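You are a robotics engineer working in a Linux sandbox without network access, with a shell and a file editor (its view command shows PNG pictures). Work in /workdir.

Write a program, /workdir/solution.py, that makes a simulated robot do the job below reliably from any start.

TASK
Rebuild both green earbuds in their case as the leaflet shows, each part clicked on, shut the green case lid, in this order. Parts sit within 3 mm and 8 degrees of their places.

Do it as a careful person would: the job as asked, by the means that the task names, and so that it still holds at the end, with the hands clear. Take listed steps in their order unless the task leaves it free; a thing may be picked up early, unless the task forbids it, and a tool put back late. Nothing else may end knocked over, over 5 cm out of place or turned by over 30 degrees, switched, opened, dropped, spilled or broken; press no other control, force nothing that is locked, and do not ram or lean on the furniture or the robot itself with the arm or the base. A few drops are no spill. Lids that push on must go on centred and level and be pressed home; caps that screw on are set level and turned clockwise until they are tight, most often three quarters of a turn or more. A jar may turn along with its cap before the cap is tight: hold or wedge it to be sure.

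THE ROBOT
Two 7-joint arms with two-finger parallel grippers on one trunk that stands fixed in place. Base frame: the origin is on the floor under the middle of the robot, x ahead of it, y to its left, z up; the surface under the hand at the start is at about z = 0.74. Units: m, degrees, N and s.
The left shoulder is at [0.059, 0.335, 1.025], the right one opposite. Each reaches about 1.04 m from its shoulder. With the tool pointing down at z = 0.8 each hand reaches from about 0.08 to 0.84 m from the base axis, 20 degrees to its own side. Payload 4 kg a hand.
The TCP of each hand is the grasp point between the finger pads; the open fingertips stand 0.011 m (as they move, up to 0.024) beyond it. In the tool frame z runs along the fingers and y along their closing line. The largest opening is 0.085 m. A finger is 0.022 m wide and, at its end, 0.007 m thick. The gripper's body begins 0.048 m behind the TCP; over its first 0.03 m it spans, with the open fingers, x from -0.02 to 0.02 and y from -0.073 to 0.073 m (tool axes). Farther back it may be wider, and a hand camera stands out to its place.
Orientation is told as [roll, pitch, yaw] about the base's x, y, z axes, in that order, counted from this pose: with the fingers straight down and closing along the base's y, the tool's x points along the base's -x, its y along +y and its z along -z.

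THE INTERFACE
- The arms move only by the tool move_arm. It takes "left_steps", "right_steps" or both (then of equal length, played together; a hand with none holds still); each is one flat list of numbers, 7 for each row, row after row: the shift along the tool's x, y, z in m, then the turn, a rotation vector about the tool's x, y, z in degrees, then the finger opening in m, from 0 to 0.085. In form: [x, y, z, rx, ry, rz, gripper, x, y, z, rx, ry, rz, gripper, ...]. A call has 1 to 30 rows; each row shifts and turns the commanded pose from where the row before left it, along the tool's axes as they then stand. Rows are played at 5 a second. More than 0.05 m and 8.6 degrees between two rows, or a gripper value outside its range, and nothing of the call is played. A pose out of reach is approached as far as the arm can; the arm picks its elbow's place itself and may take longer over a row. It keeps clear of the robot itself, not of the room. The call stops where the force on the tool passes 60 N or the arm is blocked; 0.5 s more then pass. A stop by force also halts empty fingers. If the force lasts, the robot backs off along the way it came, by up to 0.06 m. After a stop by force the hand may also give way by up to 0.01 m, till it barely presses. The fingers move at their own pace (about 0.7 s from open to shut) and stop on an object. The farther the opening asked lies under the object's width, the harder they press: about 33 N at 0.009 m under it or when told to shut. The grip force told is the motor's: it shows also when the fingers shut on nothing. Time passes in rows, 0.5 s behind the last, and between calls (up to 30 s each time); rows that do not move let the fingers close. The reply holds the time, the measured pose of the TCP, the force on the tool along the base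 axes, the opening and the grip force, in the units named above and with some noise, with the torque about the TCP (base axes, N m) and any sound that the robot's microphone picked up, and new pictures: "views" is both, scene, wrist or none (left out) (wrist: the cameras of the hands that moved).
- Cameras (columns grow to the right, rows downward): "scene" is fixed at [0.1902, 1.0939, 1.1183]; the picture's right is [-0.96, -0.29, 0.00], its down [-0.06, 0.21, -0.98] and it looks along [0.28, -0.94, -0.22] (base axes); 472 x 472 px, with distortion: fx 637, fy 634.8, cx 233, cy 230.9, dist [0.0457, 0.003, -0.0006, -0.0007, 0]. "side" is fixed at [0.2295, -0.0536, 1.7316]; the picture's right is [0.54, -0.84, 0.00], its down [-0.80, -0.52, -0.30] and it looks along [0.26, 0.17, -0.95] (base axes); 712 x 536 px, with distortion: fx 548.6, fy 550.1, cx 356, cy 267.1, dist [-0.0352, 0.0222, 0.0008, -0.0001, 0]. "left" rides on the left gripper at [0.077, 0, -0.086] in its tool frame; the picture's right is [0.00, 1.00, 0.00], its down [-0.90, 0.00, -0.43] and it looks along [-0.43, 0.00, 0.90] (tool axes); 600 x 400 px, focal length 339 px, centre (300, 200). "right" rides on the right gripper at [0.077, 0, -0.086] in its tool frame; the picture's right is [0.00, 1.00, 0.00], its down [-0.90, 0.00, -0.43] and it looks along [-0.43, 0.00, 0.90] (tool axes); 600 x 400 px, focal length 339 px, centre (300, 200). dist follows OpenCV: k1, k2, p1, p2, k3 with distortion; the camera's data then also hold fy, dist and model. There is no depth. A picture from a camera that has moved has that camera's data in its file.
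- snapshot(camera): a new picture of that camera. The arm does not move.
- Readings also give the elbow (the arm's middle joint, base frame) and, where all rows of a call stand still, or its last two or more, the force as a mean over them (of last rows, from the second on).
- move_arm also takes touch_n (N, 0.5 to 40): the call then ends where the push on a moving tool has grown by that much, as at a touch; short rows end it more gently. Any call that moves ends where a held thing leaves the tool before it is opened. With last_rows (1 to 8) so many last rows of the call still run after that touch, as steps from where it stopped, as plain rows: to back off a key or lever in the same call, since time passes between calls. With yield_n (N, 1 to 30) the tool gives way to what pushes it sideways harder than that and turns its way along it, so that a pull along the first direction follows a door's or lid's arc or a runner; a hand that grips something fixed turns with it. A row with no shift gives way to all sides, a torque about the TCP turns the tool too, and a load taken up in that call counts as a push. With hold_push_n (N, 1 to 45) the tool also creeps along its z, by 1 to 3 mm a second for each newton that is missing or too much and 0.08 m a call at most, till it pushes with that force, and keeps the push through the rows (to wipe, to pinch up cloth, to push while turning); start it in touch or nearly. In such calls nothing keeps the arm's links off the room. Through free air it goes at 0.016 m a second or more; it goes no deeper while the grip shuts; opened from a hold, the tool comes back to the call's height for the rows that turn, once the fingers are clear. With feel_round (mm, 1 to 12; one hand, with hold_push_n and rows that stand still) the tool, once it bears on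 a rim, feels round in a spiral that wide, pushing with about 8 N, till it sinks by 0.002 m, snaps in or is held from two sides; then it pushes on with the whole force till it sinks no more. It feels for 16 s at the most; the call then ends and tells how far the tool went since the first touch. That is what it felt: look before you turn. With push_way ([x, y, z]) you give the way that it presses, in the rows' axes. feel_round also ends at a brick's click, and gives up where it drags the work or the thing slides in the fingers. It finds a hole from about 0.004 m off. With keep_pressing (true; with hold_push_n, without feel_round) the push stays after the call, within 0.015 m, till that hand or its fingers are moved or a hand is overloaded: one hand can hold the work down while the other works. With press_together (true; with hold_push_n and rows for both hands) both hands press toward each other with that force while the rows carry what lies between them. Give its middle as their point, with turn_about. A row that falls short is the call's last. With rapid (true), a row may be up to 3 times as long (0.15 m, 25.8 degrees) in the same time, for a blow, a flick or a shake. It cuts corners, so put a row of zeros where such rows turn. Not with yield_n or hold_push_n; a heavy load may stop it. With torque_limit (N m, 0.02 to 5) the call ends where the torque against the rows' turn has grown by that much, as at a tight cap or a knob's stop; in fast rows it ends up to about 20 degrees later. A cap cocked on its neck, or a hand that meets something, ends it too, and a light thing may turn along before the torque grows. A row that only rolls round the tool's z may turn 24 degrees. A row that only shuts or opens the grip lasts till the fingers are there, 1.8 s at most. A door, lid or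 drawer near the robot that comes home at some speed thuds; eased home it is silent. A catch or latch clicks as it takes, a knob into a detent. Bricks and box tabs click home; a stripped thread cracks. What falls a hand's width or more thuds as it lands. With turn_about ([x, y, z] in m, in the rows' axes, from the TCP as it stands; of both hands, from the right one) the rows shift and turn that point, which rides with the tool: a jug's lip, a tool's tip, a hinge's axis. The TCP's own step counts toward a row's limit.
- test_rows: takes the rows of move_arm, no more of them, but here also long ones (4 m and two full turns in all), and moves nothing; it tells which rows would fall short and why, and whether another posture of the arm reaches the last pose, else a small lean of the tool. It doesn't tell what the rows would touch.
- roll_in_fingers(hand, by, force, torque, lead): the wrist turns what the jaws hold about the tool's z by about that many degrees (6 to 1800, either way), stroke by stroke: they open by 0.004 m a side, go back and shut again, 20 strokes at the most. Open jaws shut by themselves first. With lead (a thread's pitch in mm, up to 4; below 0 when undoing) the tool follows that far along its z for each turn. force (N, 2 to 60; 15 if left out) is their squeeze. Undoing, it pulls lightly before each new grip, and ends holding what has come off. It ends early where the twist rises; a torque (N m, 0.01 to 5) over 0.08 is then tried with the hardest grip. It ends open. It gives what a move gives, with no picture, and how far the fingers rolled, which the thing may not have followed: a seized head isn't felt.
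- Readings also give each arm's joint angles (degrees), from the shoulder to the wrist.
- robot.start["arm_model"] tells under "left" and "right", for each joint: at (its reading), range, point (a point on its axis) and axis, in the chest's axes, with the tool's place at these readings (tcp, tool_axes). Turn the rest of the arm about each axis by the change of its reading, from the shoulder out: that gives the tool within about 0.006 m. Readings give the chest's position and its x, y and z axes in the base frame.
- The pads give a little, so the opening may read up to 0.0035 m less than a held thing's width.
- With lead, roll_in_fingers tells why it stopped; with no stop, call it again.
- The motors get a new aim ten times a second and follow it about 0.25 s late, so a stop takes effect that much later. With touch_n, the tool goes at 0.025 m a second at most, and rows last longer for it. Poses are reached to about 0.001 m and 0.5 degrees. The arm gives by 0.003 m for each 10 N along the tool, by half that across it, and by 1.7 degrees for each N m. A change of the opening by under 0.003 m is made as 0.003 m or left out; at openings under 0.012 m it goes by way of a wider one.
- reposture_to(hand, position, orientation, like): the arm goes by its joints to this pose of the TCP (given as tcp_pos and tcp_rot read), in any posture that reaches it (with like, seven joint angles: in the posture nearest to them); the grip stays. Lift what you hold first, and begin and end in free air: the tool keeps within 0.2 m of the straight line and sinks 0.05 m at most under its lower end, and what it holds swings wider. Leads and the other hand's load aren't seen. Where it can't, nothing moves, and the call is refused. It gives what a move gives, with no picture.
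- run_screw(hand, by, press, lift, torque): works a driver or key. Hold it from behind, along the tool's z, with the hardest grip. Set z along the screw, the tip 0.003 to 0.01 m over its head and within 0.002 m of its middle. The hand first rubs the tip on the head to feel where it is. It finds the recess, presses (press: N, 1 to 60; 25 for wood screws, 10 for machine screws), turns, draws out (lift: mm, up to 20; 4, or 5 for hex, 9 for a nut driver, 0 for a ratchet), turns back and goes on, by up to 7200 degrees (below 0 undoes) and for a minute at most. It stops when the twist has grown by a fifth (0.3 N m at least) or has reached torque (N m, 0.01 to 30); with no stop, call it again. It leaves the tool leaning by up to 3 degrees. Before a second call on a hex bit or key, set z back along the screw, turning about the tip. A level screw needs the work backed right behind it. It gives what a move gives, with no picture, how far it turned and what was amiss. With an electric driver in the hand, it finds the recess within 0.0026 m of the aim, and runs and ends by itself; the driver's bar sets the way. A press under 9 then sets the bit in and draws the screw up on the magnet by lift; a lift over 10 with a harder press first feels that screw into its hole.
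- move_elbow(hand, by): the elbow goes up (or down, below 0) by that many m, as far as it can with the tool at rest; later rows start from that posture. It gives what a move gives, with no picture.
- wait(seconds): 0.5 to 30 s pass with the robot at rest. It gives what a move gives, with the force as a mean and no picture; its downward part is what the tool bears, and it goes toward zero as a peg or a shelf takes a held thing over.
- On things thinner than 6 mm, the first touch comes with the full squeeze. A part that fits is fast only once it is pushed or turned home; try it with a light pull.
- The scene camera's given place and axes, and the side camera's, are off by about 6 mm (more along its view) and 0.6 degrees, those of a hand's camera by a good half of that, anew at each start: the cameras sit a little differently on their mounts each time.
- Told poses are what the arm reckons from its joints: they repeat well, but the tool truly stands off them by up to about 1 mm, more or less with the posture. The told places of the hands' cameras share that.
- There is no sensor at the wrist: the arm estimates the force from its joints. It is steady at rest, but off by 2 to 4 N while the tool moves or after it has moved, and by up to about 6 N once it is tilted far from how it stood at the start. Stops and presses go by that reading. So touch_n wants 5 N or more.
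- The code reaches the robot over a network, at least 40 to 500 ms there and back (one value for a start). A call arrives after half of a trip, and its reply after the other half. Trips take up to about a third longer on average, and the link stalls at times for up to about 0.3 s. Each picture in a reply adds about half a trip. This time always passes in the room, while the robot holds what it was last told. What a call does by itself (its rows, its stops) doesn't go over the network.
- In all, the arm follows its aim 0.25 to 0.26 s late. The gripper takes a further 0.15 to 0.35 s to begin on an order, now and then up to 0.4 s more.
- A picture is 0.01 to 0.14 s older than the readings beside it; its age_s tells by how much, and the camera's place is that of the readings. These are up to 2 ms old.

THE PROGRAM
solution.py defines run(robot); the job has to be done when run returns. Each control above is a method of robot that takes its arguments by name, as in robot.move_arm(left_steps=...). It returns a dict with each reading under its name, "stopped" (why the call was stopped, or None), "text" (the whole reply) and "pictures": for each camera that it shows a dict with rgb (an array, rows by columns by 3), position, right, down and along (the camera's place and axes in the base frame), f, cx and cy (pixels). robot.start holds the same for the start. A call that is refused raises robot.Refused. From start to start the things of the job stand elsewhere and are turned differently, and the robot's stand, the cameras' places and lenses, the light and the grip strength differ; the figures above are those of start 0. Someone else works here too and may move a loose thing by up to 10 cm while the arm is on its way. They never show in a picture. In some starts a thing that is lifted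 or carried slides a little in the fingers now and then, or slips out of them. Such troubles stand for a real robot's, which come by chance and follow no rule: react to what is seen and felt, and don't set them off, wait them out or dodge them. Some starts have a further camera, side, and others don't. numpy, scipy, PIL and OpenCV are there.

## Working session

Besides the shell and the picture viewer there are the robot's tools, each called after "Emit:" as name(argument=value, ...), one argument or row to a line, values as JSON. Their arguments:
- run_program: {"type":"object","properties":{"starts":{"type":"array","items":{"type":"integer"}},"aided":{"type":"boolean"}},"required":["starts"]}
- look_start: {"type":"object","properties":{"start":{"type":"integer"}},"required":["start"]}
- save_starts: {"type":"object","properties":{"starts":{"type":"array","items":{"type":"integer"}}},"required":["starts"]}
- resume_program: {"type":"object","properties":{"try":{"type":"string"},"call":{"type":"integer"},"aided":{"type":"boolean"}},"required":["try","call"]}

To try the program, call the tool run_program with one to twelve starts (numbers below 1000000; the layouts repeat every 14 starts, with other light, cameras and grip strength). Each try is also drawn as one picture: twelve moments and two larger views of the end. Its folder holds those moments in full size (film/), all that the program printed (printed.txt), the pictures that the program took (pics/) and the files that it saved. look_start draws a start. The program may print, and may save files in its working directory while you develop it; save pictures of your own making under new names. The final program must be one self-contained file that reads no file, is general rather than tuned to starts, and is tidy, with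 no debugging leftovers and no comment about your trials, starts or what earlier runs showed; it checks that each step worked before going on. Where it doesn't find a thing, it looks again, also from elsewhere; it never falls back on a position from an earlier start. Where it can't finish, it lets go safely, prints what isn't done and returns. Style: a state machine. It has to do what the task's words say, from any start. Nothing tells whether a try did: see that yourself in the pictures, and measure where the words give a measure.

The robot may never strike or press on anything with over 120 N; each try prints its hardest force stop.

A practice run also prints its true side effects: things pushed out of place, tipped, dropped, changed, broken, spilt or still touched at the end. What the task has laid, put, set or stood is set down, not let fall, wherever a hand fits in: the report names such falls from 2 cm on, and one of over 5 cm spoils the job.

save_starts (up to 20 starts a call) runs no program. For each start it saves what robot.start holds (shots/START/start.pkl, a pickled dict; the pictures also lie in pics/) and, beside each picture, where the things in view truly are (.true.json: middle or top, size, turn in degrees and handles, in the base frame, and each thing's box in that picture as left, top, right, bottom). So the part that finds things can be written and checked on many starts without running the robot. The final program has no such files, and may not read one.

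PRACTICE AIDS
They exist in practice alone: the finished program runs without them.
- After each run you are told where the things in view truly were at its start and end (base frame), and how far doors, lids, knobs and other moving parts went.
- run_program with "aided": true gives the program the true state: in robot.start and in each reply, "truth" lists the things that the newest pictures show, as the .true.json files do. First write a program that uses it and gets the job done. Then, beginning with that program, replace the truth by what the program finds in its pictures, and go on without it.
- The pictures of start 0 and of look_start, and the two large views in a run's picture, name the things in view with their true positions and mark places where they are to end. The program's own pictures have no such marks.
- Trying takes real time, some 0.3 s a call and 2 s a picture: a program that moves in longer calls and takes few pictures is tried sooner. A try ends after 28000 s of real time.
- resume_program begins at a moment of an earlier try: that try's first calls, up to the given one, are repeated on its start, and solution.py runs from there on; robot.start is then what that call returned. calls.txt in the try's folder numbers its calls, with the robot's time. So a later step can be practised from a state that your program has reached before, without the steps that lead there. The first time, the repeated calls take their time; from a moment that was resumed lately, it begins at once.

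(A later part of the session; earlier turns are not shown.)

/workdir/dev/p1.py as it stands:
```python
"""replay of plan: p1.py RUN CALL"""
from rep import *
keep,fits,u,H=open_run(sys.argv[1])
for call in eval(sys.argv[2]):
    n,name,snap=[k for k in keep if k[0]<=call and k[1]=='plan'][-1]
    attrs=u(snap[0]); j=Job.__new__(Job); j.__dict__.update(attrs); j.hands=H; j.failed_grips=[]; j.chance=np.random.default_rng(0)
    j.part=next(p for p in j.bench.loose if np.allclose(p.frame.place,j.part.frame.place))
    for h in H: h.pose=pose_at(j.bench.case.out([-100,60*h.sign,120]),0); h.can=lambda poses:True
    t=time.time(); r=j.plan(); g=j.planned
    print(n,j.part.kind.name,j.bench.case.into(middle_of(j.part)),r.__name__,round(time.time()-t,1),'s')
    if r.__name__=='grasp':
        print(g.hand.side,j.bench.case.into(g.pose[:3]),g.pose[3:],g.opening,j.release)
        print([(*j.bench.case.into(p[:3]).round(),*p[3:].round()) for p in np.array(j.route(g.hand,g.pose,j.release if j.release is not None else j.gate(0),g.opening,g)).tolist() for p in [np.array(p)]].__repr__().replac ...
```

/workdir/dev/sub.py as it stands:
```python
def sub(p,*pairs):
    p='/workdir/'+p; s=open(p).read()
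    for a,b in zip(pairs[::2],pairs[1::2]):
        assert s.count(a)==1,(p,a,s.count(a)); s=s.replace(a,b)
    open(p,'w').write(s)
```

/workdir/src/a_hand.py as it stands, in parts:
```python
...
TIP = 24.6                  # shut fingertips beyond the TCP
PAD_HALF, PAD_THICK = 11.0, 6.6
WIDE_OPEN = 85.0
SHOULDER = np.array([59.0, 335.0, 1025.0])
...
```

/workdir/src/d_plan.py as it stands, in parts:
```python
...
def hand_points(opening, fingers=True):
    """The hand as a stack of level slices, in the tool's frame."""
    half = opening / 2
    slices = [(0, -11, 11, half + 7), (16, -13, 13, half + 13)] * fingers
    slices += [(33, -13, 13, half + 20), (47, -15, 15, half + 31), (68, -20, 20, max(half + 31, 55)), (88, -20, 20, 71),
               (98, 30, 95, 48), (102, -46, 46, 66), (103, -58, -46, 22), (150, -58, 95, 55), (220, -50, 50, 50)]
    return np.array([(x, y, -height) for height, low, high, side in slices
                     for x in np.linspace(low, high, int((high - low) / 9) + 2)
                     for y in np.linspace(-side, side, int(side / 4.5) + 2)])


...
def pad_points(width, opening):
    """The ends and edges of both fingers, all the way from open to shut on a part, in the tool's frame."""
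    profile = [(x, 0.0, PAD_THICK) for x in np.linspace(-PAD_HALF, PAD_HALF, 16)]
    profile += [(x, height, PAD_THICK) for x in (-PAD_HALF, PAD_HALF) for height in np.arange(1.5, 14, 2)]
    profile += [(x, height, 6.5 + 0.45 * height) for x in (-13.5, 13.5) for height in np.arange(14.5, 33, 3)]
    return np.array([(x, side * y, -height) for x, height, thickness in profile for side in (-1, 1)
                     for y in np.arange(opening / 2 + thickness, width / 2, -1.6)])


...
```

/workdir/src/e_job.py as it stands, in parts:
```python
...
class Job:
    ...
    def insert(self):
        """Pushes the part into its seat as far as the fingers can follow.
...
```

View /workdir/v/a.png

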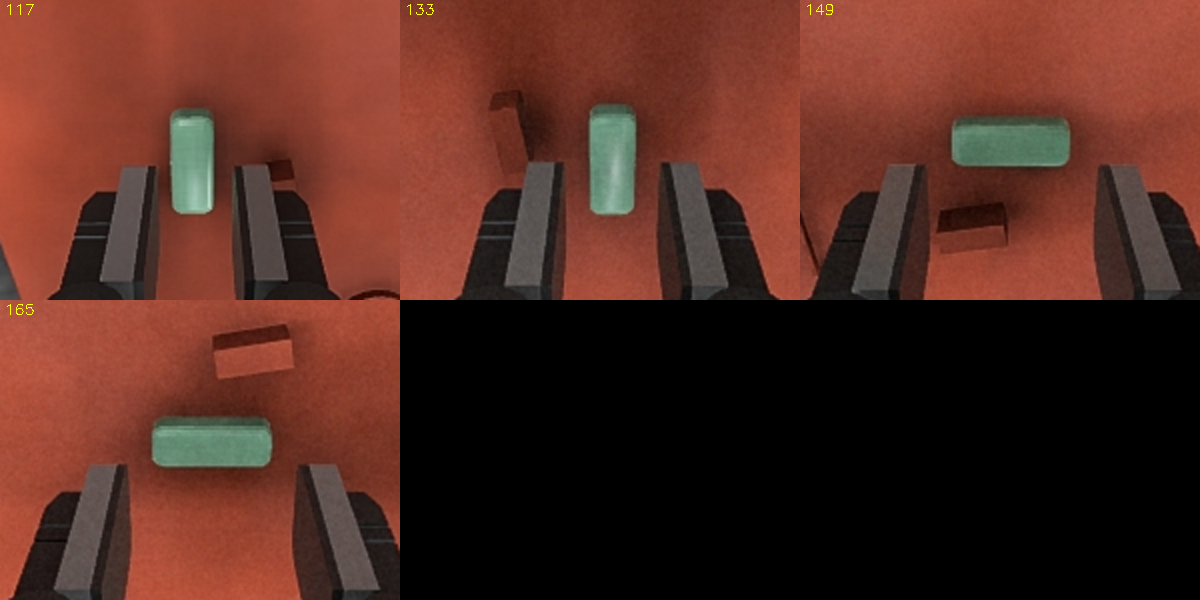

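```bash
cd /workdir && python3 - <<'E'
import sys; sys.path.insert(0,'dev')
from sub import sub
sub('src/d_plan.py',
"""    profile = [(x, 0.0, PAD_THICK) for x in np.linspace(-PAD_HALF, PAD_HALF, 16)]
    profile += [(x, height, PAD_THICK) for x in (-PAD_HALF, PAD_HALF) for height in np.arange(1.5, 14, 2)]
    profile += [(x, height, 6.5 + 0.45 * height) for x in (-13.5, 13.5) for height in np.arange(14.5, 33, 3)]
    return np.array([(x, side * y, -height) for x, height, thickness in profile for side in (-1, 1)
                     for y in np.arange(opening / 2 + thickness, width / 2, -1.6)])
""","""    points = []
    for start, half_width, inner, outer in ((0, PAD_HALF, width / 2, PAD_THICK), (4, 9.5, opening / 2 + PAD_THICK, FINGER_THICK)):
        profile = [(x, start) for x in np.linspace(-half_width, half_width, 15)]
        profile += list(product((-half_width, half_width), np.arange(start + 1.5, 33, 2.2)))
        points += [(x, side * y, -height) for x, height in profile for side in (-1, 1)
                   for y in np.arange(opening / 2 + outer, inner, -1.6)]
    return np.array(points)
""",
"[(0, -11, 11, half + 7), (16, -13, 13, half + 13)] * fingers","[(0, -11, 11, half + 7), (4, -11, 11, half + 13), (18, -11, 11, half + 14)] * fingers")
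sub('src/a_hand.py',"PAD_HALF, PAD_THICK = 11.0, 6.6\n","PAD_HALF, PAD_THICK, FINGER_THICK = 11.0, 6.6, 13.0\n")
E
cat dev/x_stress.py; cd dev;  python3 p1.py 059_start111 "[297,385]" | sed 's/[()]//g'; python3 p1.py 060_start119 "[606,805]"| sed 's/[()]//g'; grep -n "^grasp . stem lid" ../runs/062_start116/log.txt | head -1
```

```text
_lower=Job.lower_in; T.dropped=set()
def lower_in(j):
    n=len(j.steps); h=j.hand; (kind,well)=j.steps[0]; case=j.bench.case
    if n not in T.dropped:
        T.dropped.add(n); rng=np.random.default_rng(int(abs(h.pose[0])*1000)+n); s=seating_pose(kind,well,case,j.grip.held.place)
        a=pose_at(case.out([-3,well,40]),case.yaw,kind.recipe.pitch); b=shifted(s,6*UP); t=rng.uniform(0,1)
        p=at_least(shifted(a+t*(b-a),[rng.uniform(-8,2),rng.uniform(-4,4),0]),b[2]+3); h.go(at_least(p,BENCH+40),p); h.asked=h.opening+5; h.play([STILL]*5)
        raise Setback(f'DROP {kind.name}')
    return _lower(j)
Job.lower_in=lower_in
297 earbud body [68.14 34.46  6.39] grasp 12.4 s
right [57.92 49.28  6.99] [-75. -12.] 26.180340472486932 [539.43  83.55 755.24 -30.     0.  ]
[62.0, 54.0, 38.0, -75.0, -12.0, -67.0, 153.0, 38.0, -30.0, 0.0]
385 earbud body [70.26 36.01  6.04] grasp 4.6 s
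left [60.49 53.71  4.7 ] [97.5  0. ] 26.18719242843588 [447.08 -66.65 741.79 150.     0.  ]
[65.0, 58.0, 38.0, 98.0, 0.0, 15.0, 105.0, 38.0, 98.0, 0.0, 15.0, 105.0, 38.0, 150.0, 0.0, -160.0, 3.0, 38.0, 150.0, 0.0]
605 stem board [-27.6   59.76   7.3 ] grasp 0.7 s
right [-21.54  60.93   9.55] [-169.26   22.  ] 28.509979390432168 [499.24 106.9  745.72 -90.     0.  ]
[-22.0, 61.0, 38.0, -169.0, 22.0, -60.0, 27.0, 38.0, -90.0, 0.0]
746 stem board [ 19.76 110.33   5.15] grasp 0.6 s
left [ 27.28 109.42  12.17] [172.94  48.  ] 28.50000000000003 [499.24  93.58 751.64  90.   -44.  ]
[27.0, 109.0, 38.0, 173.0, 48.0, -60.0, 13.0, 38.0, 90.0, -44.0]
165:grasp l stem lid call 727 t927 cpu34
```

```bash
cd /workdir && sh dev/build.sh && wc -l src/*.py solution.py && cat dev/x_stress.py && cat dev/build.sh
```

```text
   249 src/a_hand.py
   221 src/b_things.py
   537 src/c_see.py
   299 src/d_plan.py
   548 src/e_job.py
  1958 solution.py
  3812 total
_lower=Job.lower_in; T.dropped=set()
def lower_in(j):
    n=len(j.steps); h=j.hand; (kind,well)=j.steps[0]; case=j.bench.case
    if n not in T.dropped:
        T.dropped.add(n); rng=np.random.default_rng(int(abs(h.pose[0])*1000)+n); s=seating_pose(kind,well,case,j.grip.held.place)
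        a=pose_at(case.out([-3,well,40]),case.yaw,kind.recipe.pitch); b=shifted(s,6*UP); t=rng.uniform(0,1)
        p=at_least(shifted(a+t*(b-a),[rng.uniform(-8,2),rng.uniform(-4,4),0]),b[2]+3); h.go(at_least(p,BENCH+40),p); h.asked=h.opening+5; h.play([STILL]*5)
        raise Setback(f'DROP {kind.name}')
    return _lower(j)
Job.lower_in=lower_in
cd /workdir; if [ "$1" = final ]; then cat src/[a-e]_*.py > solution.py; else cat src/[a-e]_*.py dev/trace.py > solution.py; fi; python3 -m py_compile solution.py && rm -rf __pycache__
```

```bash
cd /workdir && cat src/a_hand.py src/b_things.py
```

```text
"""Rebuilds two earbuds in their case, step by step as on the leaflet, and shuts the lid.

Lengths are in mm and angles in degrees. A pose of a hand is (x, y, z, yaw, pitch): the point
between the shut fingertips, the turn about the vertical and the lean about the closing line.
"""
from collections import namedtuple
from functools import lru_cache
from itertools import product

import cv2
import numpy as np
from scipy.ndimage import gaussian_filter1d
from scipy.optimize import least_squares, minimize
from scipy.spatial import ConvexHull
from scipy.spatial.transform import Rotation

# ---------------------------------------------------------------------------------- the hands

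TIP = 24.6                  # shut fingertips beyond the TCP
PAD_HALF, PAD_THICK, FINGER_THICK = 11.0, 6.6, 13.0
WIDE_OPEN = 85.0
SHOULDER = np.array([59.0, 335.0, 1025.0])
WRIST_BEHIND, ARM_REACH = 335.0, (300.0, 722.0)
USUAL_POSTURE = np.array([-10.0, 30.0, -45.0, 83.0, 21.0, 75.0, 145.0])
YAW_RANGE = (-20.0, 285.0)  # of the left hand; the right one mirrors it
UP = np.array([0.0, 0.0, 1.0])
STILL = [0.0] * 6
DABS = np.array(list(product(np.arange(-2, 2.1, 0.2), repeat=2)))


class Setback(Exception):
    """A step did not go as meant; the text tells what was seen or felt."""


def spin(axis, degrees):
    return Rotation.from_euler(axis, degrees, degrees=True).as_matrix()


def unit(vectors):
    return vectors / np.maximum(np.linalg.norm(vectors, axis=-1, keepdims=True), 1e-9)


def wrap(degrees, period=360.0):
    return (degrees + period / 2) % period - period / 2


def attitude(yaw, pitch=0.0):
    """The tool's axes. A negative pitch lowers the side that bears the camera."""
    c, s = np.cos(np.radians(yaw)), np.sin(np.radians(yaw))
    a, b = np.cos(np.radians(pitch)), np.sin(np.radians(pitch))
    return np.array([[-c * a, -s, -c * b], [-s * a, c, -s * b], [b, 0.0, -a]])


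def turn_between(axes, new_axes):
    return Rotation.from_matrix(axes.T @ new_axes).as_rotvec(degrees=True)


def pose_at(point, yaw, pitch=0.0):
    return np.array([*point, yaw, pitch], float)


def shifted(pose, by):
    return pose + [*by, 0.0, 0.0]


def at_least(pose, height):
    return shifted(pose, max(0.0, height - pose[2]) * UP)


def drawn_back(opening):
    """How far the fingertips fall back along their arc at this opening."""
    return 57.15 - np.sqrt(57.15 ** 2 - (opening / 2 - 5.8) ** 2)


def between(start, end, step, turn=8.2):
    """Evenly spaced poses after start, up to end, that one row each can reach."""
    span = end - start
    count = int(max(np.linalg.norm(span[:3]) / step, (abs(span[3]) + abs(span[4])) / turn)) + 1
    return [start + span * i / count for i in range(1, count + 1)]


class Hand:
    def __init__(self, robot, side):
        self.robot, self.side = robot, side
        self.sign = 1 if side == 'left' else -1
        self.shoulder = SHOULDER * [1, self.sign, 1]
        self.asked = WIDE_OPEN
        self.clicks = 0     # catches heard to take, less those heard to let go
        self.sunk = 0.0     # how far the aim lies under the fingertips while they bear on something
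        self.read(robot.start)
        picture = robot.start['pictures'][side]
        self.told_lens_axes = self.axes.T @ picture_axes(picture)
        self.lens_axes = self.told_lens_axes
        self.lens_place = self.axes.T @ (1000 * np.array(picture['position']) - self.pose[:3])

    def read(self, reply):
        self.reply = reply
        self.axes = spin('xyz', reply[self.side + '_tcp_rot']) @ attitude(0)
        self.tcp = 1000 * np.array(reply[self.side + '_tcp_pos'])
        yaw = np.degrees(np.arctan2(-self.axes[0, 1], self.axes[1, 1]))
        pitch = np.degrees(np.arctan2(self.axes[2, 0], -self.axes[2, 2]))
        self.pose = pose_at(self.tcp + TIP * self.axes[:, 2], self.own_yaw(yaw), pitch)
        self.push = reply[self.side + '_wrist_force'][2]
        self.opening = 1000 * reply[self.side + '_opening']
        self.squeeze = reply[self.side + '_grip_force']
        heard = str(reply.get('heard'))
        self.clicks += heard.count('snap') + heard.count('click') - heard.count('pop')

    def own_yaw(self, yaw):
        """The same heading, counted along the wrist's range."""
        middle = self.sign * np.mean(YAW_RANGE)
        return middle + wrap(yaw - middle)

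    def has_usual_posture(self):
        return np.abs(self.reply[self.side + '_joint angles'] - USUAL_POSTURE).max() < 75

    def take_usual_posture(self, place):
        self.read(self.robot.reposture_to(hand=self.side, position=((place + TIP * UP) / 1000).tolist(),
                                          orientation=[0, 0, 0], like=USUAL_POSTURE.tolist()))

    def reaches(self, pose):
        wrist = pose[:3] - WRIST_BEHIND * attitude(*pose[3:])[:, 2]
        return (YAW_RANGE[0] <= self.sign * pose[3] <= YAW_RANGE[1]
                and ARM_REACH[0] < np.linalg.norm(wrist - self.shoulder) < ARM_REACH[1])

    def can(self, poses):
        """Asks the robot whether the arm would get through these poses."""
        rows = [row for row in self.rows(poses, 400.0, 80.0) if row is not STILL]
        return len(rows) <= 30 and 'every row is in reach' in self.robot.test_rows(**self.steps(rows))['text']

    def rows(self, poses, step, turn=8.2):
        """Rows through the poses, with a rest at each so that no corner is cut."""
        rows, last, tcp, axes = [], self.pose, self.tcp, self.axes
        for goal in poses:
            for last in between(last, goal, step, turn):
                new_axes = attitude(*last[3:])
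                new_tcp = last[:3] - TIP * new_axes[:, 2]
                rows.append([*(axes.T @ (new_tcp - tcp)), *turn_between(axes, new_axes)])
                tcp, axes = new_tcp, new_axes
            rows.append(STILL)
        return rows

    def steps(self, rows):
        flat = [(*np.divide(row[:3], 1000), *row[3:], self.asked / 1000) for row in rows]
        return {self.side + '_steps': [float(value) for row in flat for value in row]}

    def play(self, rows, **options):
        """Plays the rows; tells whether they ran to their end."""
        for first in range(0, len(rows), 30):
            self.read(self.robot.move_arm(**self.steps(rows[first:first + 30]), **options))
            if 'left the tool' in str(self.reply['stopped']):
                raise Setback('the part slipped from the fingers')
            if self.reply['stopped']:
                return False
        return True

    def go(self, *poses, step=36.0):
        self.ease()
        if not self.play(self.rows(poses, step)):
            raise Setback(self.reply['stopped'])
        if np.linalg.norm((self.pose - poses[-1])[:3]) > 5:
            raise Setback(f'the {self.side} arm fell short')

    def settle(self, pose, across=0.35, along=0.35):
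        """Comes at the pose again and again: each arrival scatters, and tiny steps are lost."""
        self.ease()
        if np.abs(pose - self.pose).max() > 1.5:
            self.go(pose, step=12.0)
        for attempt in range(12):
            miss = pose - self.pose
            if np.hypot(*miss[:2]) < across and abs(miss[2]) < along and np.abs(miss[3:]).max() < 0.6:
                return
            turn = turn_between(self.axes, attitude(*pose[3:]))
            gain = max(0.35, 0.8 / (attempt + 1)) if np.abs(miss[:3]).max() < 0.8 else 0.9
            rise = self.axes.T @ (2.5 * UP)
            ran = self.play([[*(rise + gain * self.axes.T @ miss[:3]), *(gain * turn)], [*-rise, 0, 0, 0], STILL])
            if not ran or self.push > 13:
                raise Setback(f'something is in the way of the {self.side} hand')

    def sink(self, depth, rows=1, **options):
        """Lowers the aim, whether or not the fingers can follow; tells whether it got there."""
        aim = self.pose[2] - self.sunk - depth
        ran = self.play([[*(self.axes.T @ (-depth / rows * UP)), 0, 0, 0]] * rows + [STILL] * 2, **options)
        self.sunk = (self.pose[2] - aim) * ran
        return ran

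    def touch(self, gap):
        """Goes down onto what is expected that far below, and bears on it lightly."""
        self.ease()
        bottom = self.pose[2] - gap - 6
        for _ in range(3):
            depth = self.pose[2] - bottom
            if self.sunk < 0.6 and depth > 2:
                self.sink(depth, int(depth), touch_n=6)
                self.sink(1.3 - self.sunk)

    def dab(self, level):
        """Dabs down at spots round this one, the likeliest first, until the fingertips get under the level."""
        spots, odds = self.pose[:2] + DABS, np.exp(-np.sum(DABS ** 2, 1))
        rise = self.axes.T @ (2.2 * UP)
        for _ in range(45):
            if self.pose[2] < level or self.clicks > 0:
                return True
            odds *= 1 - 0.85 * np.exp(-5 * np.sum((spots - self.pose[:2]) ** 2, 1))
            shift = self.axes.T @ [*(spots[np.argmax(odds)] - self.pose[:2]), 0]
            aim, steps = self.pose[2] - 2.2, (2 * rise, 0.8 * shift + rise, -rise, -rise, (self.sunk / 2.2 - 2) * rise)
            self.play([[*step, 0, 0, 0] for step in steps] + [STILL] * 2)
            self.sunk = self.pose[2] - aim
            if self.sunk < 1.3:
                self.touch(self.pose[2] - level)
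        return False

    def drag(self, goal):
        """Slides toward the goal while bearing down lightly, and follows what is underneath as it sinks."""
        for pose in between(self.pose, goal, 2.5, 4.0):
            aim = pose_at([*pose[:2], self.pose[2] - 1.2], *pose[3:])
            self.play(self.rows([shifted(aim, self.sunk * UP)], 2.5) + [STILL])
            self.sunk = self.pose[2] - aim[2]

    def press(self, force):
        """Bears down harder step by step, until something snaps or the force is reached."""
        for _ in range(int(force / 2) + 3):
            if self.clicks > 0 or self.push > force:
                break
            self.sink(1.6)

    def ease(self):
        """Takes the aim back up to where the fingers are."""
        if self.sunk > 0.5:
            self.sink(-self.sunk)
        self.sunk = 0.0

    def holds(self):
        return self.squeeze > 2.0 and self.opening > 1.5

    def jaws(self, opening):
        self.asked = opening
        self.play([STILL])
        self.play([STILL] * 2)

    def picture(self):
        self.play([STILL], views='wrist')
        return self.reply['pictures'][self.side]


def picture_axes(picture):
    axes = np.array([picture['right'], picture['down'], picture['along']]).T
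    return Rotation.from_matrix(axes).as_matrix()



# ------------------------------------------------------------------------------------ the things

BENCH = 740.0
MAT_TOP, RIM_TOP = BENCH + 4.0, BENCH + 13.0
MAT_SIZE = np.array([180.0, 380.0])
CASE_ON_MAT = np.array([15.0, 0.0, 0.0])
CASE_SIZE, CASE_CORNER = np.array([58.4, 62.2]), 13.0
HINGE = np.array([30.0, 0.0, 13.0])
LID_DEPTH, LID_OPEN = 22.0, 106.0
WELLS = (13.5, -13.5)
HEAD_X, STEM_X = -11.3, 11.0

GREEN, SHADED_GREEN, GOLD, BLUE, PALE, DARK, LIGHT, GREY = range(8)
STEEL, FOIL, COPPER = 8, 9, 10      # these look pale, light and golden only where they face up
GRAIN = 0.7


def spread(low, high, gap):
    count = max(1, int(round((high - low) / gap)))
    return low + (np.arange(count) + 0.5) * (high - low) / count


def rounded_outline(size, corner, gap):
    """Points round a rectangle with rounded corners, about its middle."""
    angles = np.radians(np.linspace(0, 90, 12))
    arcs = []
    for quarter in range(4):
        ways = np.c_[np.cos(angles + quarter * np.pi / 2), np.sin(angles + quarter * np.pi / 2)]
        arcs.append(np.sign(ways.sum(0)) * (size / 2 - corner) + corner * ways)
    ring = np.vstack(arcs + arcs[:1])[:4 * len(angles) + 1]
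    lengths = np.r_[0, np.cumsum(np.linalg.norm(np.diff(ring, axis=0), axis=1))]
    ticks = spread(0, lengths[-1], gap)
    return np.c_[np.interp(ticks, lengths, ring[:, 0]), np.interp(ticks, lengths, ring[:, 1])]


def raised(outline, *heights):
    return np.vstack([np.c_[outline, np.full(len(outline), height)] for height in heights])


def solid(core, profile, x=0.0):
    """Patches (place, normal times area, colour) of a rectangle with a profile swept round it.

    The profile goes up the outside in steps of (overhang, height, colour from there on).
    """
    core = np.array(core, float)
    face = np.array(list(product(*[spread(-s / 2, s / 2, GRAIN) for s in core])))
    patches = [(*place, z, 0, 0, side * np.prod(core) / len(face), colour)
               for side, (_, z, colour) in ((-1, profile[0]), (1, profile[-1])) for place in face]
    for (r0, z0, colour), (r1, z1, _) in zip(profile, profile[1:]):
        shares = spread(0, 1, GRAIN / np.hypot(r1 - r0, z1 - z0))
        for share in shares:
            r, z = r0 + share * (r1 - r0), z0 + share * (z1 - z0)
            ring = rounded_outline(core + 2 * r, r, GRAIN)
            steps = (np.roll(ring, -1, 0) - np.roll(ring, 1, 0)) / (2 * len(shares))
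            patches += [(*place, z, dy * (z1 - z0), -dx * (z1 - z0), np.hypot(dx, dy) * (r0 - r1), colour)
                        for place, (dx, dy) in zip(ring, steps)]
    return np.array(patches) + [x, 0, 0, 0, 0, 0, 0]


def block(size, colour, x=0.0, z=0.0):
    return solid(size[:2], [(0, z, colour), (0, z + size[2], colour)], x)


def plate(size, x, y, height):
    """Points all over a level rectangle."""
    return raised(np.array(list(product(*[spread(-s / 2, s / 2, GRAIN) for s in size]))) + [x, y], height)


def nest_points(x, y, height):
    """The top of a wall round an earbud whose head lies at x, y."""
    nest = np.vstack([rounded_outline(np.array(size) + wall, corner, 0.5) + [middle, 0] for wall in (-0.7, 0.7)
                      for size, corner, middle in (((21.0, 21.0), 10.0, 0.0), ((26.6, 11.8), 0.1, 22.1))])
    return raised(nest[(np.abs(nest[:, 0] - 10) > 3) | (np.abs(nest[:, 1]) > 5)] + [x, y], height)


def fixture_points():
    """The tops of the two nests, the six rests and the case's bed, in the mat's frame."""
    tops = [plate((68, 70), *CASE_ON_MAT[:2], 9.0)]
    for side in (-1, 1):
        tops += [nest_points(0, side * 66, 7.0)] + [plate((5.8, 15), x, side * 112, 11.0) for x in (-57.5, -18.5, 19.3)]
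    return np.vstack(tops)


MAT_RING = raised(rounded_outline(MAT_SIZE, 1.0, 6.0), MAT_TOP - BENCH)
CASE_RING = raised(rounded_outline(CASE_SIZE, CASE_CORNER, 1.5), RIM_TOP - BENCH)
PRINTS = [plate((12, 60), -77, 0, 4.0)] + [plate((6, 6), x, y, 4.5) for x in (-79.5, 79.5) for y in (-180, 180)]


def body_shape():
    def tray(core, overhang, height, wall, x):
        return solid(core, [(0, 0, GREEN), (overhang - 0.8, 0, GREEN), (overhang, 2, GREEN), (overhang, height, GREEN),
                            (overhang - wall, height, SHADED_GREEN), (0, height, SHADED_GREEN)], x)

    return np.vstack([tray((21.0, 5.6), 2.2, 4.2, 1.4, -0.9), tray((0, 0), 9.1, 5.5, 2.1, HEAD_X - STEM_X)])


def battery_shape():
    pieces = [block((14.8, 5.8, 4.1), STEEL)]
    for side in (-1, 1):
        pieces += [block((2.4, 5.8, 4.1), GOLD, side * 8.6), block((0.5, 5.8, 4.1), STEEL, side * 10.05)]
    patches = np.vstack(pieces)
    patches[patches[:, 5] < 0, 6] = STEEL
    return patches[(np.abs(patches[:, 3]) < 0.3) | (np.abs(patches[:, 0]) > 10.2)]


def board_shape():
    plate = block((20.5, 5.9, 1.6), BLUE)
    fitted = [(0.0, (4.9, 4.9, 0.6), GREY)]
    for side in (-1, 1):
        fitted += [(side * 4.95, (2.2, 3.1, 0.7), LIGHT), (side * 8.5, (1.8, 4.1, 0.6), FOIL)]
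    pieces = []
    for x, size, colour in fitted:
        piece = block(size, colour, x, 1.6)
        pieces.append(piece[piece[:, 5] > 0])
        covered = (np.abs(plate[:, :2] - [x, 0]) < np.divide(size[:2], 2)).all(1) & (plate[:, 5] > 0)
        plate = plate[~covered]
    return np.vstack([plate] + pieces)


def stem_lid_shape():
    return solid((20.2, 5.3), [(0, 0, GREEN), (1.5, 0, GREEN), (2, 1.5, GREEN), (2, 5, GREEN), (1.3, 5.8, GREEN), (0, 6, GREEN)])


def speaker_shape():
    return solid((0, 0), [(0, 0, STEEL), (6.1, 0, STEEL), (6.1, 6.3, STEEL), (5.1, 6.3, COPPER), (0, 6.3, COPPER)])


def dome_shape():
    return solid((0, 0), [(0, 0, GREEN), (8.9, 0, GREEN), (8.9, 2.2, GREEN), (8.5, 5.7, GREEN), (6.9, 8.7, GREEN),
                          (4.4, 10.7, GREEN), (2.8, 11.3, GREY), (2.8, 12.5, GREY), (0, 12.5, GREY)])


def ear_tip_shape():
    return solid((0, 0), [(0, 0, DARK), (2.6, 0, PALE), (5.3, 0, PALE), (6.2, 2.7, PALE), (5.9, 5, PALE), (4.8, 6.8, PALE),
                          (3.0, 8.1, PALE), (1.8, 8.5, DARK), (0, 8.5, DARK)])


class Kind:
    """A sort of part. Its origin lies under the spot where it is gripped, its x runs along it.

    Rolls are the tilts at which it can lie on a floor: upright first, then best on its side.
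    """

    def __init__(self, name, patches, symmetry, rolls, seat, recipe):
        self.name, self.symmetry, self.rolls, self.seat, self.recipe = name, symmetry, rolls, seat, recipe
        self.points = patches[:, :3].astype(np.float32)
        self.normals = patches[:, 3:6].astype(np.float32)
        colours = patches[:, 6].astype(int)
        self.metal = colours >= STEEL
        self.colours = np.select([colours == STEEL, colours == FOIL, colours == COPPER], [PALE, LIGHT, GOLD], colours)
        self.mark = GREEN if GREEN in colours else BLUE if BLUE in colours else LIGHT
        self.hull = self.points[ConvexHull(self.points).vertices]
        self.middle = (self.hull.min(0) + self.hull.max(0)) / 2
        self.size = np.ptp(self.hull, axis=0)
        self.round = symmetry == 0
        self.handle = self.points[:, 0] > -12.8


# How a part is held to go in: the openings before, on and after it, the height of the fingertips
# over its foot, the lean of the tool, how far short of home it may rest once it has found its seat,
# and the force with which it is pushed in while still held.
Recipe = namedtuple('Recipe', 'opening squeeze release lift pitch proud push')

BODY = Kind('earbud body', body_shape(), 360, (0,), (STEM_X, 9), Recipe(20, 6.5, 19, 1.1, 0, 2.4, 4))
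BATTERY = Kind('stick battery', battery_shape(), 180, (0, 90, 180), (STEM_X, 11), Recipe(13, 4.2, 14, 0, 0, 2.7, 5))
BOARD = Kind('stem board', board_shape(), 180, (0, 90, 180), (STEM_X, 15), Recipe(13, 4.0, 14, 0, -18, 0.9, 6))
STEM_LID = Kind('stem lid', stem_lid_shape(), 180, (0, 90), (STEM_X, 13), Recipe(18, 3.0, 21, 1.3, 0, 1.0, 14))
SPEAKER = Kind('speaker', speaker_shape(), 0, (0, 90, 180), (HEAD_X, 12), Recipe(22, 7, 20, 2.6, 0, 0.7, 9))
DOME = Kind('dome', dome_shape(), 0, (0, 131), (HEAD_X, 14), Recipe(28, 14, 23.5, 3.3, 0, 2.3, 21))
EAR_TIP = Kind('ear tip', ear_tip_shape(), 0, (0, 122, 90, 180), (HEAD_X, 23), Recipe(22, 5.5, 20, 0, 0, 2.5, 5))
LEAFLET_ORDER = (BODY, BATTERY, BOARD, STEM_LID, SPEAKER, DOME, EAR_TIP)
MATCHED = (STEM_LID, DOME)  # each of these clicks on only one of the two earbuds


class Frame(namedtuple('Frame', 'place axes')):
    def out(self, points):
        return np.asarray(points) @ self.axes.T + self.place

    def into(self, points):
        return (np.asarray(points) - self.place) @ self.axes

    def carrying(self, other):
        """Where the other frame is, given in this one."""
        return Frame(self.out(other.place), self.axes @ other.axes)

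    def seeing(self, other):
        """The other frame, given in this one."""
        return Frame(self.into(other.place), self.axes.T @ other.axes)

    @property
    def yaw(self):
        return np.degrees(np.arctan2(self.axes[1, 0], self.axes[0, 0]))

    @property
    def tilt(self):
        return np.degrees(np.arccos(np.clip(self.axes[2, 2], -1, 1)))


def tool_at(pose):
    return Frame(pose[:3], attitude(*pose[3:]))


def on_bench(x, y, yaw):
    return Frame(np.array([x, y, BENCH]), spin('z', yaw))


def open_lid_points():
    """The walls of the open lid, in the case's frame."""
    shut = raised(rounded_outline(CASE_SIZE, CASE_CORNER, 1.0), *(HINGE[2] + np.arange(LID_DEPTH + 1)))
    return (shut - HINGE) @ spin('y', LID_OPEN).T + HINGE


LID = open_lid_points()


def case_points():
    """The rim, the walls of the wells and the open lid, in the case's frame."""
    rim = [raised(rounded_outline(CASE_SIZE - 2 * inset, CASE_CORNER - inset, 0.5), RIM_TOP - BENCH) for inset in (0, 0.7, 1.4, 2)]
    return np.vstack(rim + [nest_points(HEAD_X, well, 11.5) for well in WELLS] + [LID])
```

```bash
cd /workdir && cat src/e_job.py | head -300
```

```text
# --------------------------------------------------------------------------------------- the job

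PARK, ALOFT = np.array([350.0, 450.0, 975.0]), np.array([450.0, 300.0, 1060.0])
SURVEY = [(x, y, 260) for y in (110, -110, -330) for x in (-270, -140, -10)]
WIDER_SURVEY = SURVEY + [(x, y, 300) for y in (230, 40, -40, -230, -400) for x in (-200, -60, 60)]
CASE_VIEWS = ((-80, 70, 150), (-50, 0, 210), (-80, -70, 150))
MOST_STATES, MOST_SETBACKS, MOST_MOVES, MOST_SEARCHES = 240, 24, 26, 4    # for one step of the leaflet


class Job:
    """The state machine. Each state is a method that does one step, checks it and returns the next."""

    def __init__(self, robot):
        self.robot = robot
        self.hands = [Hand(robot, 'left'), Hand(robot, 'right')]
        self.hand = self.hands[0]
        self.steps = list(product(LEAFLET_ORDER, WELLS))
        self.bench = None
        self.part, self.upright = None, False
        self.planned = self.grip = self.release = None
        self.failed_grips = []
        self.mats = {}
        self.records, self.recorder = [], None
        self.pressed = self.doubtful = self.lid_shut = False
        self.states = self.setbacks = self.moves = self.searches = 0
        self.chance = np.random.default_rng(0)

    def run(self):
        state = self.wake
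        while state:
            self.states += 1
            if self.states > MOST_STATES or self.setbacks > MOST_SETBACKS:
                state = self.finish
            try:
                state = state()
            except (Setback, self.robot.Refused) as setback:
                print(f'{state.__name__}: {setback}')
                self.setbacks += 1
                self.failed_grips += [self.planned.pose] if state == self.grasp else []
                state = self.recover if state != self.finish else None
        for kind, well in self.steps:
            print(f"Not done: the {kind.name} of the {'left' if well > 0 else 'right'} earbud.")
        print('Both earbuds are built and the lid is shut.' if self.lid_shut else 'Not done: shutting the lid.')

    # ------------------------------------------------------------------------------ moving about

    def route(self, hand, start, goal, opening, grip=None):
        cloud = hand_points(opening)
        if grip:
            cloud = np.vstack([cloud, grip.held.out(self.part.kind.hull)])
        return find_route(hand, start, goal, cloud, self.bench.relief(without=grip and self.part), self.bench.case)

    def travel(self, goal, opening=None):
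        """Goes up, across and down to the goal, if there is a way that the arm can take."""
        hand = self.hand
        route = self.route(hand, hand.pose, goal, opening or hand.opening, self.grip)
        if not (route and hand.can(route + [goal])):
            return False
        if np.abs(route[0] - hand.pose).max() > 1:
            hand.go(route[0], step=15.0)
        if opening is not None and opening != hand.asked:
            hand.jaws(opening)
        hand.go(*route[1:], goal)
        return True

    def reach(self, goal, opening=None):
        if not self.travel(goal, opening):
            raise Setback(f'the {self.hand.side} hand has no clear way')

    def park(self):
        goal = pose_at(PARK * [1, self.hand.sign, 1], 0)
        if not (self.bench and self.travel(goal)):
            self.hand.go(at_least(self.hand.pose, BENCH + 100), goal)

    def take_over(self, hand):
        if hand is not self.hand:
            self.park()
            hand.clicks, self.hand = self.hand.clicks, hand
        if hand in self.mats:
            self.bench.mat = self.mats[hand]

    def look(self, gloss=True):
        return Shot(self.hand).sort_colours(self.bench, gloss)

    def gate(self, well, pitch=0.0):
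        return pose_at(self.bench.case.out(GATE + [0, well, 0]), self.bench.case.yaw, pitch)

    # ------------------------------------------------------------------------------ getting ready

    def wake(self):
        """Brings each arm into the posture that leaves its wrist the most room."""
        for hand in self.hands:
            if not hand.has_usual_posture():
                hand.go(at_least(hand.pose, ALOFT[2]))
                hand.take_usual_posture(ALOFT * [1, hand.sign, 1])
                if not hand.has_usual_posture():
                    raise Setback(f'the {hand.side} arm did not change its posture')
        return self.find_mat

    def find_mat(self):
        patches = [red_patch(Shot(hand)) for hand in self.hands]
        guesses = [np.vstack(found).mean(0) for found in [[patch for patch in patches if patch is not None]] if found]
        guesses += [np.array(place, float) for place in product((550, 400, 700), (0, 250, -250))]
        self.hand = self.hands[1]
        for guess in guesses:
            for _ in range(3):
                self.take_over(self.hands[int(guess[1] < -150)])
                pose = lens_over(self.hand, np.array([guess[0] - 125, guess[1], BENCH + 350]))
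                if pose is None:
                    break
                self.hand.go(pose)
                patch = red_patch(Shot(self.hand))
                if patch is None:
                    break
                middle, size, angle = cv2.minAreaRect(patch)
                guess = np.array(middle)
                if np.abs(np.sort(size) - MAT_SIZE).max() < 20:
                    self.bench = Bench(on_bench(*middle, wrap(angle, 90)))
                    return self.calibrate
        raise Setback('the red mat is nowhere in sight')

    def calibrate(self):
        """Finds each camera's true mount from the fingers in its picture, then measures the mat with it."""
        for hand in sorted(self.hands, key=lambda hand: hand is not self.hand):
            self.take_over(hand)
            case, shots = self.bench.case, []
            hand.go(pose_at(case.out([-90, 80 * hand.sign, 76]), 0))
            for opening in (22, 50, WIDE_OPEN):
                hand.jaws(opening)
                shots.append(Shot(hand))
            mount, share = fit_lens(hand, shots)
            if share < 0.6:
                raise Setback(f'the {hand.side} fingers do not show clearly')
            hand.lens_place, hand.lens_axes = mount
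            shots = []
            for place in ((-125, 110, 240), (-140, 40, 330), (-140, -90, 260)):
                hand.go(lens_over(hand, case.out(np.multiply(place, [1, hand.sign, 1]))))
                shots.append(Shot(hand))
            mat, share = fit_outline(shots, MAT_RING, self.bench.mat, (9, 6, 4, 2, 2), True)
            if share < 0.5:
                raise Setback("the mat's edges do not show clearly")
            self.mats[hand], self.bench = mat, Bench(mat)
        return self.survey

    def survey(self):
        """Looks over the whole bench for parts and for what is in the way; more widely each time."""
        places = [self.bench.case.out(place) for place in (WIDER_SURVEY if self.searches else SURVEY)]
        relief, shots = self.bench.relief(), []
        for hand in sorted(self.hands, key=lambda hand: hand is not self.hand):
            self.take_over(hand)
            for place in places:
                jitter = self.chance.uniform(-25, 25, 3) * (self.searches > 1)
                pose = lens_over(hand, place + jitter, relief)
                if hand.sign * (place[1] - self.bench.case.place[1]) > 0 and pose is not None and self.travel(pose, WIDE_OPEN):
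                    shots.append(self.look())
        self.bench.map_clutter(shots)
        self.bench.loose = find_parts(shots, self.bench)
        return self.choose if self.records else self.record_case

    def record_case(self):
        """Keeps pictures of the case as it is now, to tell later what has fallen into it."""
        relief = self.bench.relief()
        poses = {hand: [lens_over(hand, place, relief) for place in self.bench.case.out(CASE_VIEWS)] for hand in self.hands}
        self.recorder = min(self.hands, key=lambda hand: (sum(pose is None for pose in poses[hand]), hand is not self.hand))
        self.take_over(self.recorder)
        self.records = [(pose, self.look()) for pose in poses[self.hand] if pose is not None and self.travel(pose, 10)]
        return self.choose

    # --------------------------------------------------------------------------- fetching a part

    def choose(self):
        """Picks a part for the next step of the leaflet, and the hand that is to fetch it."""
        if not self.steps:
            return self.shut_lid
        kind, loose = self.steps[0][0], self.bench.loose
        wanted = [step[0] for step in self.steps]
        parts = [part for part in loose if part.kind is kind][:wanted.count(kind)]
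        parts = parts or [part for part in loose if part.kind.mark == kind.mark and not part.studied
                          and sum(other.kind is part.kind for other in loose) > wanted.count(part.kind)][-1:]
        if not parts:
            print(f'No {kind.name} is in sight.')
            self.searches += 1
            return self.survey if self.searches < MOST_SEARCHES else self.finish

        def effort(choice):
            part, hand = choice
            distance = np.linalg.norm((middle_of(part) - hand.shoulder)[:2])
            direct = distance < ARM_REACH[1] - 25 and serves_case(hand, kind, self.bench.case)
            blind = not can_see(hand, part, self.bench.relief(without=part))
            return distance / 300 + 0.6 * (hand is not self.hand) + 2 * (not direct) + 9 * blind

        self.part, hand = min(product(parts, self.hands), key=effort)
        self.take_over(hand)
        return self.study

    def note(self, part):
        """Puts newer knowledge of the chosen part in the place of the old; None if it is gone."""
        self.bench.loose = [part] * bool(part) + [other for other in self.bench.loose if other is not self.part]
        self.part = part

    def study(self):
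        """Looks at the chosen part closely from three sides."""
        if self.hand.clicks < 0:
            return self.reseat
        shots, sights = [], []
        for pose, sight in look_poses(self.hand, self.part, self.bench.relief(without=self.part)):
            if len(shots) < 3 and all(sight @ other < 0.9 for other in sights) and self.travel(pose, WIDE_OPEN):
                shots.append(self.look())
                sights.append(sight)
        if len(shots) < 2:
            name = self.part.kind.name
            self.note(None)
            self.take_over(self.hands[self.hand is self.hands[0]])
            raise Setback(f'there is no good view of the {name}')
        part, self.upright = examine(self.part, shots, self.bench)
        if part.score < 5 or part.match < (0.5 if self.upright or part.kind is not BOARD else 0.15):
            self.bench.blanks.append(middle_of(self.part))
            self.note(None)
            raise Setback(f'the {part.kind.name} is not where it was seen')
        self.note(part._replace(studied=True))
        return self.plan if part.kind is self.steps[0][0] else self.choose

    def plan(self):
        """Finds a grip that goes straight into the case, or else one that brings the part into the open."""
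        part, (kind, well) = self.part, self.steps[0]
        relief = self.bench.relief(without=part)
        hands = [self.hand] + [hand for hand in self.hands if hand is not self.hand and can_see(hand, part, relief)
                               and not self.bench.is_in_case(part)]
        for hand in hands:
            if self.upright and serves_case(hand, kind, self.bench.case):
                for grip in recipe_grips(hand, part, relief)[:8]:
                    if self.failures(grip) < 2 and self.is_workable(grip, self.gate(well, kind.recipe.pitch)):
                        return self.begin(grip, None)
        self.moves += 1
        if self.moves > MOST_MOVES:
            return self.finish
        if self.moves % 4 == 0 and self.bench.is_in_case(part):
            return self.sweep
        options = [option for hand in hands for option in moving_grips(hand, part, relief)]
        options.sort(key=lambda option: 0.5 * (option[1].hand is not self.hand) + 0.8 * self.failures(option[1]) - option[0]
                     + self.chance.normal(0, min(0.06 * self.moves, 0.4)))
        for _, grip, pitch in options[:60]:
            for release in release_poses(grip.hand, kind, grip.held, pitch, self.bench, relief)[:5]:
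                if self.is_workable(grip, release):
                    return self.begin(grip, release)
        return self.sweep

    def sweep(self):
        """Draws a part that no grip fits a little way toward the open."""
        hand, part = self.hand, self.part
        for start, end in sweeps(hand, part, self.bench.relief(without=part), self.bench.case)[:10]:
            if self.travel(at_least(start, BENCH + CARRY), 10):
                self.come_down_on(start)
                hand.drag(end)
                hand.go(at_least(hand.pose, BENCH + CARRY), step=6.0)
                return self.inspect
        raise Setback(f'the fingers cannot get at the {part.kind.name}')

    def failures(self, grip):
        """How often a grip much like this one has failed on the part that is due."""
        axes = attitude(*grip.pose[3:])
        return sum(np.linalg.norm((pose - grip.pose)[:3]) < 8 and abs(wrap(pose[3] - grip.pose[3], 180)) < 20
                   and attitude(*pose[3:])[:, 2] @ axes[:, 2] > 0.95 for pose in self.failed_grips)

    def is_workable(self, grip, goal):
        hand = grip.hand
        there = self.route(hand, hand.pose, grip.pose, grip.opening)
        onward = there and self.route(hand, grip.pose, goal, grip.opening, grip)
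        return bool(onward) and hand.can([*there, grip.pose, *onward, goal])

    def begin(self, grip, release):
        if grip.hand is not self.hand:
            self.take_over(grip.hand)
            self.moves += release is None
            return self.study
        self.planned, self.release = grip, release
        return self.grasp

    def grasp(self):
        """Has a last look from just above, goes down round the part, grips and lifts it."""
        hand, grip, part = self.hand, self.planned, self.part
        self.reach(shifted(grip.pose, 16 * UP), grip.opening)
        pose = grip.pose
        if self.upright:
            seen = fit_shifted(part, [self.look().evidence(middle_of(part))])
            shift = seen.frame.place - part.frame.place
            if seen.match < -0.1 or np.linalg.norm(shift) > 2.5:
                raise Setback(f'the {part.kind.name} has moved')
            pose = shifted(pose, shift / 2 * (seen.match > 0.5))
        hand.settle(shifted(pose, 3.5 * UP), along=0.8)
        if grip.floor is None:
            hand.sink(hand.pose[2] - pose[2] + 1, 5, touch_n=6)
        else:
            hand.touch(grip.lift + 3.5)
            level = hand.pose[2] + drawn_back(grip.opening)
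            if abs(level - pose[2] + grip.lift + 0.5) > 1.8:
                raise Setback('the fingers did not come down on the floor')
            if grip.lift:
```

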